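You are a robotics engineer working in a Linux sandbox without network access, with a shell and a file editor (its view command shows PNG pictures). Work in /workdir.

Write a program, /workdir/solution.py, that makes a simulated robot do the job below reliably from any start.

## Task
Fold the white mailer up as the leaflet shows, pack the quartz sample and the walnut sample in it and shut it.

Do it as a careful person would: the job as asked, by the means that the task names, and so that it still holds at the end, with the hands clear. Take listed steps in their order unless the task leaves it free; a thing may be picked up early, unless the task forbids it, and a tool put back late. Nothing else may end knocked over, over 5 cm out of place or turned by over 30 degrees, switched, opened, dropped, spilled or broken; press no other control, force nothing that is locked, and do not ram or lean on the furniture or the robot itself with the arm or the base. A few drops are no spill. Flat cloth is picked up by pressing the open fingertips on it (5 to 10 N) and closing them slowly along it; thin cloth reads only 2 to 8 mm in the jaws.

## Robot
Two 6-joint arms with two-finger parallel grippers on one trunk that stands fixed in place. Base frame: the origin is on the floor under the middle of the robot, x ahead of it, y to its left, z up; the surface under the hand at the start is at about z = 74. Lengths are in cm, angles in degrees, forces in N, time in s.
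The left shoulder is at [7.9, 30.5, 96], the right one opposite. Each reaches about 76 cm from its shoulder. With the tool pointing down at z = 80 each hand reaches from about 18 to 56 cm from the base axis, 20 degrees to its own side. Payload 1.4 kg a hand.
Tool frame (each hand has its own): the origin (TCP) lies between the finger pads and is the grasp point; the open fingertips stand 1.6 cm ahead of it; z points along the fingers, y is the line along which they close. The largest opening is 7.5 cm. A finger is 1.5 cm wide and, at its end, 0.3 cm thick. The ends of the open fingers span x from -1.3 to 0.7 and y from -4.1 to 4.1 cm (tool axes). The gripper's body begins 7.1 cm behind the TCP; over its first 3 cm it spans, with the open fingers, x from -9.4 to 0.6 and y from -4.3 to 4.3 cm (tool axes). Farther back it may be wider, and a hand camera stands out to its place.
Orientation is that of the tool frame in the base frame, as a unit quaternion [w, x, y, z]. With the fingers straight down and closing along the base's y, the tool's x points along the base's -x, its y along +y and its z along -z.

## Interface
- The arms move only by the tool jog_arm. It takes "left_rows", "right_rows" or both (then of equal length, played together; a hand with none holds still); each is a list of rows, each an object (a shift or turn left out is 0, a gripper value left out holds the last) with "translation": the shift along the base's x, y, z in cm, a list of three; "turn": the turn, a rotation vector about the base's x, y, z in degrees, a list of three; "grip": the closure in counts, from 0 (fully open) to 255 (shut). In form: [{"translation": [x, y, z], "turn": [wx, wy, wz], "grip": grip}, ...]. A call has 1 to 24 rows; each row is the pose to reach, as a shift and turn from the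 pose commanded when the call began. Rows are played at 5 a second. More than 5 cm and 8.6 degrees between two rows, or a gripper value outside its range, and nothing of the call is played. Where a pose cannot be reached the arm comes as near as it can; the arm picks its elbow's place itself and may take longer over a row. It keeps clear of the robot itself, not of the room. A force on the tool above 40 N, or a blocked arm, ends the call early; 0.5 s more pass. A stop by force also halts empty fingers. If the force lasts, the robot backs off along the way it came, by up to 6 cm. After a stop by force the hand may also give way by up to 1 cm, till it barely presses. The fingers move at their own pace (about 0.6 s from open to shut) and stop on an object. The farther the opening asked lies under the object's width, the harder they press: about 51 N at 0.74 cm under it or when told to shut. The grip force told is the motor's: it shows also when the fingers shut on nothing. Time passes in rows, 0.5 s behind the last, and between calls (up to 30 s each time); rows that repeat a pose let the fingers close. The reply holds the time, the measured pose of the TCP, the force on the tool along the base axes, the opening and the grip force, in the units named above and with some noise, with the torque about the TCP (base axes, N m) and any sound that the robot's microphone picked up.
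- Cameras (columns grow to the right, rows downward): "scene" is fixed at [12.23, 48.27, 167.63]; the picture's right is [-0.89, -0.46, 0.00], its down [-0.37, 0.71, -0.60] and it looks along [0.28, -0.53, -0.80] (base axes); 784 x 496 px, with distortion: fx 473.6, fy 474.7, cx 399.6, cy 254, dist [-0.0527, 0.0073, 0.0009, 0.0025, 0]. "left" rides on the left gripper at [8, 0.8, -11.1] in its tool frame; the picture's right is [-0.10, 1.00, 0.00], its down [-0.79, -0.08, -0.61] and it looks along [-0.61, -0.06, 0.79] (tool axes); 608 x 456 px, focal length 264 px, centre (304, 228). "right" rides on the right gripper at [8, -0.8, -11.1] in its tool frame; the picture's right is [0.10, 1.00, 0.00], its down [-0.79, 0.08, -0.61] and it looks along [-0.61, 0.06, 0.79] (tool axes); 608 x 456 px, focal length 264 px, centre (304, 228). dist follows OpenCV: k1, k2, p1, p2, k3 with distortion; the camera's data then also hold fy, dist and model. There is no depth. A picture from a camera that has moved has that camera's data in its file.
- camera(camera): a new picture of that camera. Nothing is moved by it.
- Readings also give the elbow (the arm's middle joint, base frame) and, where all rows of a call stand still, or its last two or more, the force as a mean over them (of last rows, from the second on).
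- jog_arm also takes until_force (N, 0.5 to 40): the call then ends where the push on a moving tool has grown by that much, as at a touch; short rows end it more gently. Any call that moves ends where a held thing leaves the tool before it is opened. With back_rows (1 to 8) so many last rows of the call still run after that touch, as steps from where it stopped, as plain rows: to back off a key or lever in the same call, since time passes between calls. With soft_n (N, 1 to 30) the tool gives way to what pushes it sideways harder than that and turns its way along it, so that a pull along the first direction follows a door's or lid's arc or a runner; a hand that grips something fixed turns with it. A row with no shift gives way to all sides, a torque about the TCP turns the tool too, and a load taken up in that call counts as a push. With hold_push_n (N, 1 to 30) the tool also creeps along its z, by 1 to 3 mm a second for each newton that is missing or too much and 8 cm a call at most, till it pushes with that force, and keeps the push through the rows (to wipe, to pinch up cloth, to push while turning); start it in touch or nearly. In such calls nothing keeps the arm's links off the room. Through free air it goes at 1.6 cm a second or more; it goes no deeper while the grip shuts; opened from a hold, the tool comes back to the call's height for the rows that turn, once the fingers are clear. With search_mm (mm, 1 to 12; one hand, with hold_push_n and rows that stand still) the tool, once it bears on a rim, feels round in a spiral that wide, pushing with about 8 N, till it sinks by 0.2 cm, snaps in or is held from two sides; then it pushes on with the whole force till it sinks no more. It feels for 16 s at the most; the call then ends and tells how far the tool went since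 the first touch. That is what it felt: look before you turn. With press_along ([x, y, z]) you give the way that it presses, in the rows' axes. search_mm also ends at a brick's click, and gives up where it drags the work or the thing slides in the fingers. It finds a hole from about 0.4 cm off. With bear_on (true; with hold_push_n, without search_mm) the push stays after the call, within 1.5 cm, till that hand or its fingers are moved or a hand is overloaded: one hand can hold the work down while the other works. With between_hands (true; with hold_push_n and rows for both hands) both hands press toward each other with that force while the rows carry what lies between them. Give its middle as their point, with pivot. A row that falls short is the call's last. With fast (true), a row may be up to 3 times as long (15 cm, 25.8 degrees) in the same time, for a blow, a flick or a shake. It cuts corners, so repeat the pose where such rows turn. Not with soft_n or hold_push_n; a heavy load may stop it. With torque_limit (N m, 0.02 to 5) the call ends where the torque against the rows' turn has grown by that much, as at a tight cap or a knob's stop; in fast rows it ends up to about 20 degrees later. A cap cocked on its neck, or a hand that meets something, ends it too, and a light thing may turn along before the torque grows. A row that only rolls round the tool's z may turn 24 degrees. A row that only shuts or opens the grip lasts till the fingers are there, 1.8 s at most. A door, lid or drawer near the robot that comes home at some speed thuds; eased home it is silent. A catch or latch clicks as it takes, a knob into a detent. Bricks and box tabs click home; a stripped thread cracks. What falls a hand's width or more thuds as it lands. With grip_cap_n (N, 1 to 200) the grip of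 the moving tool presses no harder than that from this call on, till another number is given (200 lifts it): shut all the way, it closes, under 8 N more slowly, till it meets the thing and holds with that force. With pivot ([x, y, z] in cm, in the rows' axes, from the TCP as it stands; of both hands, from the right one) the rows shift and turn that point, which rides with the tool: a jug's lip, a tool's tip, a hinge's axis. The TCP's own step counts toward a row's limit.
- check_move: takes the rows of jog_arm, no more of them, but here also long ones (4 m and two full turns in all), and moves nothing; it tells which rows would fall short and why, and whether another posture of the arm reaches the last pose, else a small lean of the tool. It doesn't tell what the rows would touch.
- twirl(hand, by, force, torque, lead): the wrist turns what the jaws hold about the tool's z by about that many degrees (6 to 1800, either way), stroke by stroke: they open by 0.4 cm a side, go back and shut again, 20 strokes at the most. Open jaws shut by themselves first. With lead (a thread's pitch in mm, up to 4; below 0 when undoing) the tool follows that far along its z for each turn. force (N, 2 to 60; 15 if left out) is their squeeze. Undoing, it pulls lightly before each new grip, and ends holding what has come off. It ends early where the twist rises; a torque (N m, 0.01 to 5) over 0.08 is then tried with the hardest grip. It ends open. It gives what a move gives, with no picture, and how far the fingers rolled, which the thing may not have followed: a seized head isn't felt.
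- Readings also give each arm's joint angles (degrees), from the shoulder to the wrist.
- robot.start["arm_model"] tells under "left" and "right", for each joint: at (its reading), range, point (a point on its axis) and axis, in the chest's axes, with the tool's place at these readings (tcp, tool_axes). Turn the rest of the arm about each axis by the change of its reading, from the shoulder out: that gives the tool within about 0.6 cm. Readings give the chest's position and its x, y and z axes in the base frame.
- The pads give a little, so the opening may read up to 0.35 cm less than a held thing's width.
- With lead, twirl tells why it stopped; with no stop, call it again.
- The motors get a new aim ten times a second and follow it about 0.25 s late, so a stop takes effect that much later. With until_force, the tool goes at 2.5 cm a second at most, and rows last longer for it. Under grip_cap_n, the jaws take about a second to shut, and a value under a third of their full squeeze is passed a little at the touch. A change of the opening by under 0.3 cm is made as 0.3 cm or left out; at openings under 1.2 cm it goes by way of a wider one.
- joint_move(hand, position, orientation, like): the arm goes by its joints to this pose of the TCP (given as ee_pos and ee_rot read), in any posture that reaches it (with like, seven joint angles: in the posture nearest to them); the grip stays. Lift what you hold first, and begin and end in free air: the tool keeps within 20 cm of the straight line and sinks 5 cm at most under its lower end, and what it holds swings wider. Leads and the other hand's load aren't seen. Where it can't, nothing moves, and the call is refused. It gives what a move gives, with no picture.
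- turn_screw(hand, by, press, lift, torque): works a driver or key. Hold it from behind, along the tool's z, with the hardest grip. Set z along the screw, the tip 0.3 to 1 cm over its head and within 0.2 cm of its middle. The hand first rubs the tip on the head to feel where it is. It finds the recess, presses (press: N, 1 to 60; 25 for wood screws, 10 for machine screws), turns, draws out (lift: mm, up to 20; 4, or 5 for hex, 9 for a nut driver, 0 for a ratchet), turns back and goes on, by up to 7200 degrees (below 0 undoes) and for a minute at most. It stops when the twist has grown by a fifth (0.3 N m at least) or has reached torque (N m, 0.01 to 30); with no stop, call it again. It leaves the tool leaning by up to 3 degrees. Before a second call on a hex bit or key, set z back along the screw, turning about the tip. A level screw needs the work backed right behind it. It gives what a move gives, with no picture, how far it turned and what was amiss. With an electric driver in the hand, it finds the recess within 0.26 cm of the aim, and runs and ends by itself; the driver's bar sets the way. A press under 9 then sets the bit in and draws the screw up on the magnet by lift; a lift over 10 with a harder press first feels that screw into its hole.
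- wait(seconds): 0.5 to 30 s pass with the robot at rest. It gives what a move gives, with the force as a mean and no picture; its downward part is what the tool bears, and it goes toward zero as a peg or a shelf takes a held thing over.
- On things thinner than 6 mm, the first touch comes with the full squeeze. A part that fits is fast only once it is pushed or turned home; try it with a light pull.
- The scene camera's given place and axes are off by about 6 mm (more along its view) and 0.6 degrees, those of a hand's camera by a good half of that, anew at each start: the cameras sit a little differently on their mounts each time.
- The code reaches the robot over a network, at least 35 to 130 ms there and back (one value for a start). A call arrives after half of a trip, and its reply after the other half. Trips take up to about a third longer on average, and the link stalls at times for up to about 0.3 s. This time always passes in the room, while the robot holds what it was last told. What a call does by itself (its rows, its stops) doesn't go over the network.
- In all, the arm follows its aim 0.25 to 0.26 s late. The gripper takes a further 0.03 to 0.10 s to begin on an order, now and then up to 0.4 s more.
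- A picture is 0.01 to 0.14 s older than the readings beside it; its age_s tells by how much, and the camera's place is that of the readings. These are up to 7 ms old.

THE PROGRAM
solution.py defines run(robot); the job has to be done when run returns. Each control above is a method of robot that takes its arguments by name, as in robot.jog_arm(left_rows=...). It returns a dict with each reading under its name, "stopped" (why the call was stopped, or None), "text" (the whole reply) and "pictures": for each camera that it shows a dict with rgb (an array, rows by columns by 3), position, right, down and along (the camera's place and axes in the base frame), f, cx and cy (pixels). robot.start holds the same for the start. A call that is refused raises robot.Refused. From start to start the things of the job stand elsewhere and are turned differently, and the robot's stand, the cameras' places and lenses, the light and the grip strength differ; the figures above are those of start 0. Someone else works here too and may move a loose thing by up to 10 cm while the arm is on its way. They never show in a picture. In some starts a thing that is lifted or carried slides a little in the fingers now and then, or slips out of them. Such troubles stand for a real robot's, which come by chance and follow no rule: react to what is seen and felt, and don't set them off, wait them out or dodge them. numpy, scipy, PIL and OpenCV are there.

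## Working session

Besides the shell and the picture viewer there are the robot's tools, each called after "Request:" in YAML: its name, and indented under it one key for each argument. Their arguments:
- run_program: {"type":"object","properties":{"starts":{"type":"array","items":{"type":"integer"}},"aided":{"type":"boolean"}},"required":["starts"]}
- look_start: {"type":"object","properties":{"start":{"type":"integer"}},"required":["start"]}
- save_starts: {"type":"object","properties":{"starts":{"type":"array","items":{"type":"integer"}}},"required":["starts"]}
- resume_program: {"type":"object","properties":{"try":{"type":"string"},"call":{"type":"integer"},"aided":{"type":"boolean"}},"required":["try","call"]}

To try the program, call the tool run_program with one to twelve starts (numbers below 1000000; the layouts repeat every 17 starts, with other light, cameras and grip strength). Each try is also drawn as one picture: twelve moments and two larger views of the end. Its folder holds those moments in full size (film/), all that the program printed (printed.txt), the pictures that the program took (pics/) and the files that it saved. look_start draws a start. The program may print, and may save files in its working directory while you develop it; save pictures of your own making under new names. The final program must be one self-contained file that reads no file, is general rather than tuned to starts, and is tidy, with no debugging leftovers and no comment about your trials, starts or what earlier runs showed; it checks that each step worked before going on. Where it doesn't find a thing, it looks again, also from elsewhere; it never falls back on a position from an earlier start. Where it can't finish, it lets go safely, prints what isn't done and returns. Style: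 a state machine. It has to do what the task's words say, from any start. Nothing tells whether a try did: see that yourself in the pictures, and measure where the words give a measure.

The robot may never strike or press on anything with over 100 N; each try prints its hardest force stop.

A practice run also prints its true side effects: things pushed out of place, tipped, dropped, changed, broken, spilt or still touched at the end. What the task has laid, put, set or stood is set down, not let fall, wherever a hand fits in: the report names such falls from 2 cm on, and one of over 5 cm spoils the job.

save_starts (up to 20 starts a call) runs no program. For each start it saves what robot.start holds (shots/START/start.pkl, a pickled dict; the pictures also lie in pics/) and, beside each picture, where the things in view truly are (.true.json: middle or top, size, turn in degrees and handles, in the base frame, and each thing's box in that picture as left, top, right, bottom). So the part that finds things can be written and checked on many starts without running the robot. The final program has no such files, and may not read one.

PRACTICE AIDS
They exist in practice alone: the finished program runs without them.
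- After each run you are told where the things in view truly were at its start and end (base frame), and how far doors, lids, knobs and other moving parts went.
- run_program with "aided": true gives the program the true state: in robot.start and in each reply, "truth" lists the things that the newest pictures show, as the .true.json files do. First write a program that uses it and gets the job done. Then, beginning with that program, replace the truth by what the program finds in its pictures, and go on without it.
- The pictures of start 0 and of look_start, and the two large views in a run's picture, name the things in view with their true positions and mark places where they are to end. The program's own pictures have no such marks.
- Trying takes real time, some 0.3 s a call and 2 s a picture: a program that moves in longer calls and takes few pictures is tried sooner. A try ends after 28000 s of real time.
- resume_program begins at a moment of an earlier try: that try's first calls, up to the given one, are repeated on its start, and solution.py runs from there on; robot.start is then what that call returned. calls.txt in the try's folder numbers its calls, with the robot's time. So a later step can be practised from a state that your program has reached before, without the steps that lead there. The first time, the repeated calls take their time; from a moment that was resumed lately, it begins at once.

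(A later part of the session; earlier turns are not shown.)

```bash
cd /workdir && wc -l src/* dev/*.py && cat b.sh o.sh
```

```text
    96 src/10_geo.py
    71 src/20_arm.py
   144 src/30_mailer.py
   231 src/40_see.py
    37 src/42_find.py
    75 src/45_room.py
   115 src/50_rig.py
   197 src/60_job.py
    62 src/62_samples.py
    60 src/65_drag.py
   149 src/70_walls.py
   183 src/75_sides.py
   120 src/80_lid.py
    16 dev/aid.py
    39 dev/aid2.py
    17 dev/base.py
    29 dev/c1.py
    11 dev/c10.py
     7 dev/c11.py
    12 dev/c12.py
    12 dev/c13.py
    32 dev/c2.py
    17 dev/c3.py
     7 dev/c4.py
     4 dev/c5.py
     5 dev/c6.py
     7 dev/c7.py
    10 dev/c8.py
     7 dev/c9.py
    23 dev/cam.py
    39 dev/dbg.py
    36 dev/dbg2.py
    45 dev/e1.py
    14 dev/e2.py
    16 dev/e3.py
    21 dev/e4.py
    12 dev/e5.py
    37 dev/kin.py
    25 dev/lab.py
    41 dev/lab2.py
     6 dev/mkstate.py
    10 dev/mont.py
    32 dev/o2.py
    12 dev/off.py
    70 dev/rig.py
    40 dev/shape.py
   147 dev/sim.py
  2398 total
#!/bin/bash
# b.sh experiment [statefile]
cd /workdir; cat src/[1-8]*.py dev/dbg2.py dev/aid2.py $2 dev/$1.py > solution.py; python -c "exec(open('solution.py').read())"
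#!/bin/bash
cd /workdir; n=$(ls -d runs/* | tail -1 | cut -c6-8); for d in runs/${n}_*; do echo "== $d"; cat $d/out.txt; done; date
```

```bash
cd /workdir && cat src/10_geo* src/20_arm* src/30_mailer*
```

```text
import itertools
import math
import re

import cv2
import numpy as np

# ------------------------------------------------------------------ geometry
# Poses are 4 x 4 matrices; lengths are in cm, angles in degrees.

BENCH = 74.0
X, Y, Z = np.eye(3)


def unit(v):
    v = np.asarray(v, float)
    return v / np.linalg.norm(v)


def cos_sin(angle):
    return math.cos(math.radians(angle)), math.sin(math.radians(angle))


def heading(angle):
    return np.array([*cos_sin(angle), 0.0])


def wrap(angle):
    return (angle + 180) % 360 - 180


def rotation(vector):
    return cv2.Rodrigues(np.radians(np.asarray(vector, float)))[0]


def rotation_vector(matrix):
    return np.degrees(cv2.Rodrigues(np.ascontiguousarray(matrix[:3, :3]))[0].ravel())


def pose(place=(0, 0, 0), axes=None):
    result = np.eye(4)
    result[:3, 3] = place
    if axes is not None:
        result[:3, :3] = axes
    return result


def shifted(six):
    """The pose of a shift (first three numbers) and a rotation vector (last three)."""
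    return pose(six[:3], rotation(six[3:]))


def turned(axis, point, angle):
    axes = rotation(np.asarray(axis, float) * angle)
    return pose(point - axes @ point, axes)


def inverse(frame):
    return pose(-frame[:3, :3].T @ frame[:3, 3], frame[:3, :3].T)


def carry(frame, points):
    return np.asarray(points, float) @ frame[:3, :3].T + frame[:3, 3]


def axes_from(z, x):
    z = unit(z)
    x = unit(np.asarray(x, float) - z * np.dot(x, z))
    return np.column_stack([x, np.cross(z, x), z])


def apart(a, b):
    """Distance and angle between two poses."""
    return np.linalg.norm(a[:3, 3] - b[:3, 3]), np.linalg.norm(rotation_vector(b[:3, :3] @ a[:3, :3].T))


def between(a, b, share):
    turn = rotation_vector(b[:3, :3] @ a[:3, :3].T)
    return pose(a[:3, 3] + share * (b[:3, 3] - a[:3, 3]), rotation(share * turn) @ a[:3, :3])


def twist(axis, point):
    """The motion of one degree about an axis, as velocity at the origin and spin."""
    return np.radians(np.concatenate([np.cross(point, axis), axis]))


def free_twists(frame):
    """The motions of one cm along, and one degree about, each axis of a frame."""
    axes = frame[:3, :3].T
    return [np.concatenate([a, np.zeros(3)]) for a in axes] + [twist(a, frame[:3, 3]) for a in axes]


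def yaw_of(frame):
    return math.degrees(math.atan2(frame[1, 0], frame[0, 0]))


# ------------------------------------------------------------------ the arms

HANDS = ('left', 'right')
SHOULDER = {'left': np.array([6.0, 30.0, 96.0]), 'right': np.array([6.0, -30.0, 96.0])}
LINKS = np.array([(0, 0, 0), (2.0, 0, 0), (0, 0, 26.4), (0, 0, 25.23), (0, 0, 7.4), (0, 0, 0)])
JOINT_AXES = (Z, Y, Y, Y, -X, Z)
WRIST = np.array([-4.45, 0.0, -16.6])
JOINT_LOW = np.array([-148, -88, 10, -74.2, -88, -118])
JOINT_HIGH = np.array([148, 118, 161, 101.8, 88, 118])
TIP = np.array([0, 0, 1.6])


def link_frames(hand, joints):
    """The frame of each link, and last that of the tool."""
    frames = [pose(SHOULDER[hand])]
    for link, axis, angle in zip(LINKS, JOINT_AXES, joints):
        frames.append(frames[-1] @ pose(link, rotation(axis * angle)))
    return frames[1:] + [frames[-1] @ pose(-WRIST)]


def joint_twists(frames):
    return [twist(f[:3, :3] @ axis, f[:3, 3]) for f, axis in zip(frames, JOINT_AXES)]


def solve_joints(hand, tool):
    """The joint angles for a pose of the tool; the elbow is straight where that is too far."""
    wrist = carry(tool, WRIST) - SHOULDER[hand]
    yaw = math.atan2(wrist[1], wrist[0])
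    axes = rotation(-Z * math.degrees(yaw)) @ tool[:3, :3]
    side = math.asin(max(-1.0, min(1.0, axes[1, 2])))
    pitch = math.atan2(axes[0, 2], axes[2, 2]) % (2 * math.pi)
    across = np.array([math.cos(pitch), 0, -math.sin(pitch)])
    roll = math.atan2(-across @ axes[:, 1], across @ axes[:, 0])
    upper, fore, last = LINKS[2:5, 2]
    out = math.hypot(wrist[0], wrist[1]) - LINKS[1, 0] - last * math.sin(pitch)
    up = wrist[2] - last * math.cos(pitch)
    bend = math.acos(max(-1.0, min(1.0, (out ** 2 + up ** 2 - upper ** 2 - fore ** 2) / (2 * upper * fore))))
    lift = math.atan2(out, up) - math.atan2(fore * math.sin(bend), upper + fore * math.cos(bend))
    return np.degrees([yaw, lift, bend, pitch - lift - bend, side, roll])


def joint_margin(joints):
    return float(min((joints - JOINT_LOW).min(), (JOINT_HIGH - joints).min()))


def make_balls():
    """Balls that together make up an arm: link (6 is the tool), finger's side or 0, middle and radius."""
    finger = [(0, 0.15, 1.15, 0.5), (-0.1, 0.25, 0.3, 0.65), (-1.2, 0.25, 0.1, 0.55), (-0.1, 0.4, -1.0, 0.8),
              (-1.4, 0.4, -1.0, 0.7), (-2.6, 0.4, -1.2, 0.6), (-0.3, 0.6, -2.6, 1.0), (-2.1, 0.6, -2.6, 0.9),
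              (-3.9, 0.6, -2.7, 0.9), (-0.6, 1.0, -4.5, 1.3), (-3.2, 1.0, -4.5, 1.3), (-5.8, 1.0, -4.6, 1.2),
              (-0.6, 1.3, -6.2, 1.4), (-3.0, 1.3, -6.3, 1.4), (-5.5, 1.3, -6.3, 1.4), (-8.0, 1.3, -6.3, 1.4)]
    balls = [(6, side, x, side * y, z, r) for side in (1, -1) for x, y, z, r in finger]
    balls += [(6, 0, x, y, -8.4, 1.6) for x in (-8, -5.6, -3.2, -0.8) for y in (-3, -1, 1, 3)]
    balls += [(6, 0, -4.45, 0, z, 3.2) for z in (-12, -15, -18)]
    balls += [(6, 0, x, 0, -12.5, 1.0) for x in (0, 2, 4, 6)] + [(6, 0, 8.7, 0, -12.3, 2.2)]
    balls += [(3, 0, x, 0, z, 3.5) for x, z in ((-3, 7.4), (-6, 7.4), (0, 3.5), (-4.5, 2.5), (0, 0))]
    balls += [(2, 0, -5.5 + k * 0.8, 0, 4 * k, 4.0) for k in range(6)] + [(1, 0, 0, 0, z, 4.5) for z in range(2, 30, 5)]
    balls = np.array(balls)
    return balls[:, 0].astype(int), balls[:, 1], balls[:, 2:5], balls[:, 5]


BALL_LINK, BALL_SIDE, BALL_MIDDLE, BALL_RADIUS = make_balls()


def arm_balls(hand, joints, opening):
    """The middles of an arm's balls."""
    frames = np.array(link_frames(hand, joints))[BALL_LINK]
    local = BALL_MIDDLE + np.outer(BALL_SIDE, Y) * opening / 2
    return np.einsum('nij,nj->ni', frames[:, :3, :3], local) + frames[:, :3, 3]


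# ------------------------------------------------------------------ the mailer
# Its frame: x to the right, y from the front wall to the lid, z up from the middle of the floor's thickness.

CARD = 0.3
FLOOR_X, FLOOR_Y = 9.85, 5.66
EAR_X, WING_X = 9.49, 8.75
WALL = 6.3
LID = 10.95
SIDES = {1: '+', -1: '-'}


def mirrored(points, sx, sy=1):
    return [(sx * x, sy * y) for x, y in points]


def both_halves(points):
    return points + mirrored(points, -1)[::-1]


def half_planes(outline):
    """The outward normal of each side of a convex outline, and how far along it that side lies."""
    out = np.cross(np.roll(outline, -1, 0) - outline, Z)
    out *= (np.sign(((outline - outline.mean(0)) * out).sum(1)) / np.linalg.norm(out, axis=1))[:, None]
    return out, (outline * out).sum(1)


class Panel:
    """A panel of the flat blank: the crease that joins it to its parent, its outline and its cut edges."""

    def __init__(self, parent, crease, outward, outline, cuts=()):
        self.parent = parent
        self.crease = np.array([*crease, 0.0])
        self.outward = np.array([*outward, 0.0])
        self.axis = np.cross(self.outward, Z)
        self.outline = np.array([(x, y, 0.0) for x, y in outline])
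        self.middle = self.outline.mean(0)
        self.normals, self.bounds = half_planes(self.outline)
        self.cuts = [np.array([(x, y, 0.0) for x, y in line]) for line in cuts]


def make_panels():
    ear = [(EAR_X, 5.98), (14.4, 5.98), (14.8, 6.4), (14.8, 10.2), (12.25, 11.62), (EAR_X, 11.8)]
    wing = [(WING_X, 12.15), (9.5, 12.2), (10.5, 12.65), (11.5, 13.3), (12.5, 14.4), (14.17, 16.9), (14.17, 20.45),
            (WING_X, 22.35)]
    tuck = both_halves([(8.3, 22.9), (8.3, 26.32), (7.98, 27.52), (7.1, 28.4), (5.9, 28.72)])
    panels = {
        'floor': Panel(None, (0, 0), (0, 1), both_halves([(FLOOR_X, -FLOOR_Y), (FLOOR_X, FLOOR_Y)]),
                       [mirrored([(9.0, 1.8), (9.0, 4.15)], sx, sy) for sx in SIDES for sy in SIDES]),
        'front': Panel('floor', (0, -FLOOR_Y), (0, -1), both_halves([(9.6, -FLOOR_Y), (9.6, -12.0)]),
                       [mirrored([(1.3, -12.0), (9.4, -12.0)], s) for s in SIDES]),
        'back': Panel('floor', (0, FLOOR_Y), (0, 1), both_halves([(9.6, FLOOR_Y), (9.6, 11.95)])),
        'lid': Panel('back', (0, 11.95), (0, 1), both_halves([(WING_X, 11.95), (WING_X, 22.9)])),
        'tuck': Panel('lid', (0, 22.9), (0, 1), tuck, [tuck]),
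    }
    for s, tag in SIDES.items():
        def strip(parent, x0, y0, x1, y1, more=()):
            edges = [[(x0, y0), (x1, y1)], *more]
            return Panel(parent, (s * x0, 0), (s, 0), mirrored([(x0, -y0), (x1, -y1), (x1, y1), (x0, y0)], s),
                         [mirrored(edge, s, sy) for edge in edges for sy in SIDES])

        def flap(parent, x, outline):
            return Panel(parent, (s * x, 0), (s, 0), outline, [outline])
        panels['front ear' + tag] = flap('front', EAR_X, mirrored(ear, s, -1))
        panels['back ear' + tag] = flap('back', EAR_X, mirrored(ear, s))
        panels['wing' + tag] = flap('lid', WING_X, mirrored(wing, s))
        panels['outer' + tag] = strip('floor', FLOOR_X, 5.84, 16.15, 5.84)
        panels['rim' + tag] = strip('outer' + tag, 16.15, 5.44, 16.82, 5.44)
        panels['inner' + tag] = strip('rim' + tag, 16.82, 5.44, 23.0, 5.12,
                                      ([(23.0, 0), (23.0, 1.6)], [(23.3, 2.3), (23.3, 3.7)]))
    return panels


PANELS = make_panels()
NAMES = list(PANELS)
HINGES = NAMES[1:]


def lineage(name):
    return [] if name is None else [name] + lineage(PANELS[name].parent)


CARRIES = np.array([[hinge in lineage(name) for hinge in HINGES] for name in NAMES], float)


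def edge_samples(spacing=0.7):
    """Points on the cut edges and creases: panel, place, way along, way out of the panel, parent across a crease."""
    samples = []
    for index, panel in enumerate(PANELS.values()):
        lines = [(a, b, -1) for cut in panel.cuts for a, b in zip(cut, cut[1:])]
        if panel.parent:
            ends = [p for p in panel.outline if abs((p - panel.crease) @ panel.outward) < 0.01]
            lines.append((*ends, NAMES.index(panel.parent)))
        for a, b, parent in lines:
            count = max(1, round(np.linalg.norm(b - a) / spacing) - 1)
            along = unit(b - a)
            out = np.cross(along, Z) * np.sign(np.cross(along, Z) @ (a - panel.middle))
            samples += [(index, a + (b - a) * (k + 1) / (count + 1), along, out, parent) for k in range(count)]
    return [np.array(column) for column in zip(*samples)]


EDGE_PANEL, EDGE_POINT, EDGE_ALONG, EDGE_OUT, EDGE_PARENT = edge_samples()


class Mailer:
    """Where the mailer lies and how far each crease is folded."""

    def __init__(self, frame, angles=None):
        self.frame = frame
        self.angles = {**dict.fromkeys(HINGES, 0.0), **(angles or {})}

    @classmethod
    def lying(cls, x, y, yaw, angles=None):
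        return cls(pose((x, y, BENCH + CARD / 2), rotation(Z * yaw)), angles)

    @property
    def centre(self):
        return self.frame[:3, 3]

    @property
    def yaw(self):
        return yaw_of(self.frame)

    def folded(self, angles):
        return Mailer(self.frame, {**self.angles, **angles})

    def level(self):
        return Mailer.lying(*self.centre[:2], self.yaw, self.angles)

    def moved(self, motion):
        """The mailer after a motion that is given in its own frame."""
        return Mailer(self.frame @ motion, self.angles)

    def frames(self):
        """For each panel the pose that carries it from the flat blank to where it is."""
        frames = {'floor': self.frame}
        for name in HINGES:
            panel = PANELS[name]
            frames[name] = frames[panel.parent] @ turned(panel.axis, panel.crease, self.angles[name])
        return frames

    def outlines(self):
        return {name: carry(frame, PANELS[name].outline) for name, frame in self.frames().items()}
```

```bash
cd /workdir && cat src/40_see* src/42_find*
```

```text
# ------------------------------------------------------------------ seeing the mailer

CAMERAS = ('left', 'right', 'scene')
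FINGERTIP = np.array([0.65, 3.85, 0.9])
CALIBRATION_SPREAD = np.array([1.5] * 6 + [0.04, 0.04, 0.06, 0.4, 0.4, 0.4])
SCENE_SPREAD = np.array([0.0] * 6 + [0.6, 0.6, 1.0, 0.6, 0.6, 0.6])
VIEW_SLACK = np.array([0.08, 0.08, 0.08, 0.2, 0.2, 0.2])


class Calibration:
    """For each camera the errors of its arm's six joint readings, and the six of its mount."""

    def __init__(self, errors=None):
        self.errors = np.zeros((3, 12)) if errors is None else errors

    def true_joints(self, hand, read):
        return read + self.errors[CAMERAS.index(hand), :6]

    def read_joints(self, hand, true):
        return true - self.errors[CAMERAS.index(hand), :6]


class View:
    """A picture, with its camera and how the arms stood."""

    def __init__(self, camera, picture, joints, openings):
        self.camera, self.joints, self.openings = camera, joints, openings
        self.rgb = picture['rgb']
        self.blue = cv2.GaussianBlur(self.rgb[..., 2].astype(np.float32), (0, 0), 0.7)
        self.focal = np.array([picture['f'], picture.get('fy', picture['f'])], float)
        self.middle = np.array([picture['cx'], picture['cy']], float) - 0.5
        self.distortion = picture.get('dist')
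        self.frame = pose(picture['position'], axes_from(picture['along'], picture['right']))
        self.mount = self.frame
        if camera in HANDS:
            self.mount = inverse(link_frames(camera, joints[camera])[6]) @ self.frame
        self.slack = np.zeros(6)
        self.twists = np.zeros((18, 6))
        self.clear = None

    def place(self, calibration):
        """Set the camera's pose, and how it would move with each of its errors."""
        carrier = np.eye(4)
        if self.camera in HANDS:
            frames = link_frames(self.camera, calibration.true_joints(self.camera, self.joints[self.camera]))
            carrier, self.twists[:6] = frames[6], joint_twists(frames)
        mount_error = calibration.errors[CAMERAS.index(self.camera), 6:]
        pivot = pose(FINGERTIP * (1, 0, 1)) if self.camera in HANDS else self.mount
        self.frame = carrier @ pivot @ shifted(mount_error) @ inverse(pivot) @ self.mount @ shifted(self.slack)
        self.twists[6:] = free_twists(carrier @ pivot) + free_twists(self.frame)
        return self

    def mask_arms(self, calibration):
        """Mark the pixels that the arms leave clear."""
        covered = np.zeros(self.blue.shape, np.uint8)
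        shell = np.array([unit(p) for p in itertools.product((-1, 0, 1), repeat=3) if any(p)]) * 1.05
        for hand in HANDS:
            middles = arm_balls(hand, calibration.true_joints(hand, self.joints[hand]), self.openings[hand])
            pixels, depth = self.project(middles[:, None] + BALL_RADIUS[:, None, None] * shell)
            for outline in pixels[(depth > 1.5).all(1)]:
                cv2.fillConvexPoly(covered, cv2.convexHull(outline.round().astype(np.int32)), 1)
        covered = cv2.morphologyEx(covered, cv2.MORPH_CLOSE, np.ones((15, 15), np.uint8))
        self.clear = 1 - cv2.dilate(covered, np.ones((7, 7), np.uint8)).astype(np.float32)
        return self

    def project(self, points):
        local = (points - self.frame[:3, 3]) @ self.frame[:3, :3]
        depth = local[..., 2]
        flat = np.clip(local[..., :2] / np.maximum(depth, 1e-3)[..., None], -8, 8)
        if self.distortion is not None:
            k1, k2, p1, p2, k3 = self.distortion
            x, y = np.moveaxis(np.clip(flat, -1.5, 1.5), -1, 0)
            r2 = x * x + y * y
            k = 1 + r2 * (k1 + r2 * (k2 + r2 * k3))
            flat = np.stack([x * k + 2 * p1 * x * y + p2 * (r2 + 2 * x * x),
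                             y * k + p1 * (r2 + 2 * y * y) + 2 * p2 * x * y], -1)
        return flat * self.focal + self.middle, depth

    @staticmethod
    def sample(image, pixels):
        pixels = pixels.astype(np.float32)
        return cv2.remap(image, pixels[..., 0], pixels[..., 1], cv2.INTER_LINEAR)


def mount_shift(views):
    """How far a hand's camera sits off its given place, by where its pictures show the open fingertips."""
    view, image = views[0], np.max([view.blue for view in views], 0)
    rays, tips = [], []
    for side in SIDES:
        tip = FINGERTIP * (1, side, 1)
        local = carry(inverse(view.mount), tip)
        corner = (local[:2] / local[2] * view.focal + view.middle).round().astype(int) - (25, 26)
        window = image[corner[1]:corner[1] + 62, corner[0]:corner[0] + 50]
        dark, light = np.percentile(window, 5), np.median(window[:8])
        finger = np.clip((light - window) / (light - dark + 1e-6) * 2 - 0.5, 0, 1)
        rows, columns = np.indices(window.shape)
        last_row = np.interp(60, np.cumsum(finger.sum(1)), rows[:, 0] + 0.5)
        end = finger * np.clip(last_row - rows + 0.5, 0, 1)
        pixel = corner + np.array([(end * columns).sum(), (end * rows).sum()]) / (end.sum() + 1e-6)
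        ray = view.mount[:3, :3] @ unit([*(pixel - view.middle) / view.focal, 1])
        rays.append(np.eye(3) - np.outer(ray, ray))
        tips.append(rays[-1] @ (tip - view.mount[:3, 3]))
    shift = np.linalg.solve(sum(rays), sum(tips))
    return shift if np.linalg.norm(shift) < 1.5 else np.zeros(3)


def meetings(eye, points, frames, margin):
    """How far beyond each point the line of sight meets each panel; infinite where it passes by."""
    beyond = []
    for name in NAMES:
        back, panel = inverse(frames[name]), PANELS[name]
        start, ends = carry(back, eye), carry(back, points)
        share = start[2] / (start[2] - ends[:, 2] + 1e-9)
        inside = ((start + share[:, None] * (ends - start)) @ panel.normals.T - panel.bounds).max(1) < margin
        beyond.append(np.where(inside & (share > 0), share - 1, np.inf))
    return np.array(beyond).T * np.linalg.norm(points - eye, axis=1)[:, None]


def dot(a, b):
    return (a * b).sum(-1)


class Edges:
    """Where a view should show a step from white card to the bench or to the card's dark cut face."""

    def __init__(self, view, mailer):
        self.view = view
        frames = mailer.frames()
        stack = np.array([frames[name] for name in NAMES])
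        index, side = np.tile(np.arange(len(EDGE_PANEL)), 2), np.repeat([1, -1], len(EDGE_PANEL))
        panel, parent = EDGE_PANEL[index], EDGE_PARENT[index]
        points, along, out = (np.einsum('nij,nj->ni', stack[panel, :3, :3], way[index])
                              for way in (EDGE_POINT, EDGE_ALONG, EDGE_OUT))
        points, face, eye = points + stack[panel, :3, 3], stack[panel, :3, 2], view.frame[:3, 3]
        sight = (points - eye) / np.linalg.norm(points - eye, axis=1)[:, None]
        across = np.cross(sight, along) * side[:, None]
        across /= np.linalg.norm(across, axis=1)[:, None] + 1e-9
        cut_shows = (parent < 0) & (dot(out, sight) < -0.3)
        corner = face * (np.sign(dot(face, across)) * np.where(cut_shows, -1, 1))[:, None]
        points = points + CARD / 2 * np.where(parent[:, None] < 0, corner, across)
        pixels, depth = view.project(points)
        on_bench = points + sight * ((BENCH - points[:, 2]) / np.minimum(sight[:, 2], -1e-3))[:, None]
        open_view = (on_bench[:, 0] < 85) & (np.abs(on_bench[:, 1]) < 62)
        white, beside = (np.isfinite(meetings(eye, points + gap * across, frames, 0)).any(1) for gap in (-0.35, 0.2))
        own = (panel[:, None] == np.arange(len(NAMES))) | (parent[:, None] == np.arange(len(NAMES)))
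        shown = white & (cut_shows | (open_view & ~beside & (dot(across, out) > 0)))
        shown &= (depth > 3) & (view.sample(view.clear, pixels[None])[0] > 0.99)
        shown &= ~((meetings(eye, points, frames, 0.2) < -0.4) & ~own).any(1)
        self.panel, self.points, self.pixels = panel[shown], points[shown], pixels[shown]
        tangent = view.project(self.points + 0.01 * along[shown])[0] - self.pixels
        step = (view.project(self.points + 0.01 * across[shown])[0] - self.pixels) / 0.01
        normal = tangent[:, ::-1] * (1, -1) / (np.linalg.norm(tangent, axis=1)[:, None] + 1e-9)
        scale = (normal * step).sum(1)
        self.normal = normal * np.sign(scale)[:, None]
        gradient = across[shown] * np.abs(scale)[:, None]
        self.response = np.hstack([gradient, np.cross(self.points, gradient)])

    def search(self, reach):
        """For each edge point how many pixels off the picture has it, and how sure that is, from 0 to 1."""
        if not len(self.points):
            return np.zeros(0), np.zeros(0)
        steps = np.arange(-reach - 1.5, reach + 1.6, 0.5)
        pixels = self.pixels[:, None] + self.normal[:, None] * steps[:, None]
        profile = self.view.sample(self.view.blue, pixels)
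        clear = self.view.sample(self.view.clear, pixels) > 0.99
        inner, outer = profile[:, :-4], profile[:, 4:]
        drop = (inner - outer) * (clear[:, :-4] & clear[:, 4:])
        contrast = drop / (inner + 10) * np.clip((inner - 60) / 40, 0, 1)
        offsets = steps[2:-2]
        peak = (drop[:, 1:-1] >= drop[:, :-2]) & (drop[:, 1:-1] >= drop[:, 2:])
        sure = np.clip((contrast[:, 1:-1] - 0.04) / 0.15, 0, 1) * peak
        best = (sure * (1 - 0.5 * (offsets[1:-1] / reach) ** 2)).argmax(1)
        rows = np.arange(len(best))
        a, b, c = (drop[rows, best + k] for k in range(3))
        fine = np.clip(0.5 * (a - c) / (a - 2 * b + c - 1e-6), -1, 1)
        return offsets[best + 1] + 0.5 * fine, sure[rows, best]


def fit(views, mailer, calibration, box_spread, hinge_spread=None, reaches=(8, 5, 3, 3), calibrate=False):
    """Move the mailer's model, and if asked the calibration, till its edges lie on those of the pictures."""
    spread = np.concatenate([box_spread, [(hinge_spread or {}).get(name, 0) for name in HINGES],
                             *(calibrate * s for s in (CALIBRATION_SPREAD, CALIBRATION_SPREAD, SCENE_SPREAD)),
                             np.tile(VIEW_SLACK, len(views))])
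    first_camera, first_view = 6 + len(HINGES), 6 + len(HINGES) + 36
    change = np.zeros(len(spread))
    prior, errors = mailer, calibration.errors
    for reach in (*reaches, None):
        angles = {name: prior.angles[name] + d for name, d in zip(HINGES, change[6:])}
        mailer = Mailer(prior.frame @ shifted(change[:6]), angles)
        calibration = Calibration(errors + change[first_camera:first_view].reshape(3, 12))
        for view, slack in zip(views, change[first_view:].reshape(-1, 6)):
            view.slack = slack
            view.place(calibration)
        if reach is None:
            return mailer, calibration
        frames = mailer.frames()
        hinges = np.array([twist(frames[n][:3, :3] @ PANELS[n].axis, carry(frames[n], PANELS[n].crease))
                           for n in HINGES])
        rows, offsets, weights = [], [], []
        for k, view in enumerate(views):
            edges = Edges(view, mailer)
            offset, sure = edges.search(reach)
            row = np.zeros((len(offset), len(spread)))
            row[:, :6] = edges.response @ np.array(free_twists(mailer.frame)).T
            row[:, 6:first_camera] = (edges.response @ hinges.T) * CARRIES[edges.panel]
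            camera = first_camera + 12 * CAMERAS.index(view.camera)
            row[:, camera:camera + 12] = -edges.response @ view.twists[:12].T
            row[:, first_view + 6 * k:first_view + 6 * k + 6] = -edges.response @ view.twists[12:].T
            rows.append(row * spread)
            offsets.append(offset)
            weights.append(sure)
        rows, offsets, weights = np.vstack(rows), np.concatenate(offsets), np.concatenate(weights)
        so_far = change / np.where(spread > 0, spread, 1)
        step = np.zeros(len(spread))
        for scale in reach * np.array([1, 0.5, 0.25, 0.17]):
            weight = weights / (scale ** 2 + (offsets - rows @ step) ** 2) / 4
            step = np.linalg.solve((rows.T * weight) @ rows + np.eye(len(step)), rows.T @ (weight * offsets) - so_far)
        change = change + step * spread


def agreement(views, mailer, panels=NAMES, reach=2):
    """How many edge points of these panels the pictures bear out, and how many they should show."""
    wanted = [NAMES.index(name) for name in panels]
    found = expected = 0
    for view in views:
        edges = Edges(view, mailer)
        sure = edges.search(reach)[1][np.isin(edges.panel, wanted)]
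        found, expected = found + sure.sum(), expected + len(sure)
    return found, expected


# ------------------------------------------------------------------ searching the bench

CELL = 0.5
GRID = np.stack([*np.meshgrid(np.arange(5, 90, CELL), np.arange(-72, 72, CELL), indexing='ij')], -1)


def from_above(view, image, height=BENCH):
    """An image of a view as a map of the bench, and where that map is valid."""
    points = np.dstack([GRID, np.full(GRID.shape[:2], height)])
    pixels, depth = view.project(points)
    steep = view.frame[2, 3] - height > 0.3 * np.linalg.norm(points - view.frame[:3, 3], axis=2)
    return view.sample(image, pixels), (view.sample(view.clear, pixels) > 0.99) & (depth > 3) & steep


def find_blank(views):
    """The flat blank whose outline lies best on the steps from white to dark."""
    slopes, counts = np.zeros((2, *GRID.shape[:2]), np.float32), np.zeros(GRID.shape[:2], np.float32)
    for view in views:
        blue, valid = from_above(view, view.blue)
        slope = np.array(np.gradient(cv2.GaussianBlur(np.log(blue + 10), (0, 0), 1.0)))
        valid = cv2.erode(valid.astype(np.uint8), np.ones((5, 5), np.uint8))
        slopes += valid * slope / np.maximum(np.hypot(*slope), 0.04)
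        counts += valid
    slopes = [cv2.GaussianBlur(slope / np.maximum(counts, 1), (0, 0), 1.0) for slope in slopes]
    cut, half, best = EDGE_PARENT < 0, int(31 / CELL), (-np.inf,)
    for yaw in range(0, 360, 3):
        axes = rotation(Z * yaw)[:2]
        cells = tuple((EDGE_POINT[cut] @ axes.T / CELL + half).round().astype(int).T)
        score = 0
        for slope, outward in zip(slopes, axes @ EDGE_OUT[cut].T):
            kernel = np.zeros((2 * half + 1, 2 * half + 1), np.float32)
            np.add.at(kernel, cells, -outward)
            score = score + cv2.filter2D(slope, -1, kernel, borderType=cv2.BORDER_CONSTANT)
        best = max(best, (score.max(), *GRID[np.unravel_index(score.argmax(), score.shape)], yaw))
    return Mailer.lying(*best[1:])
```

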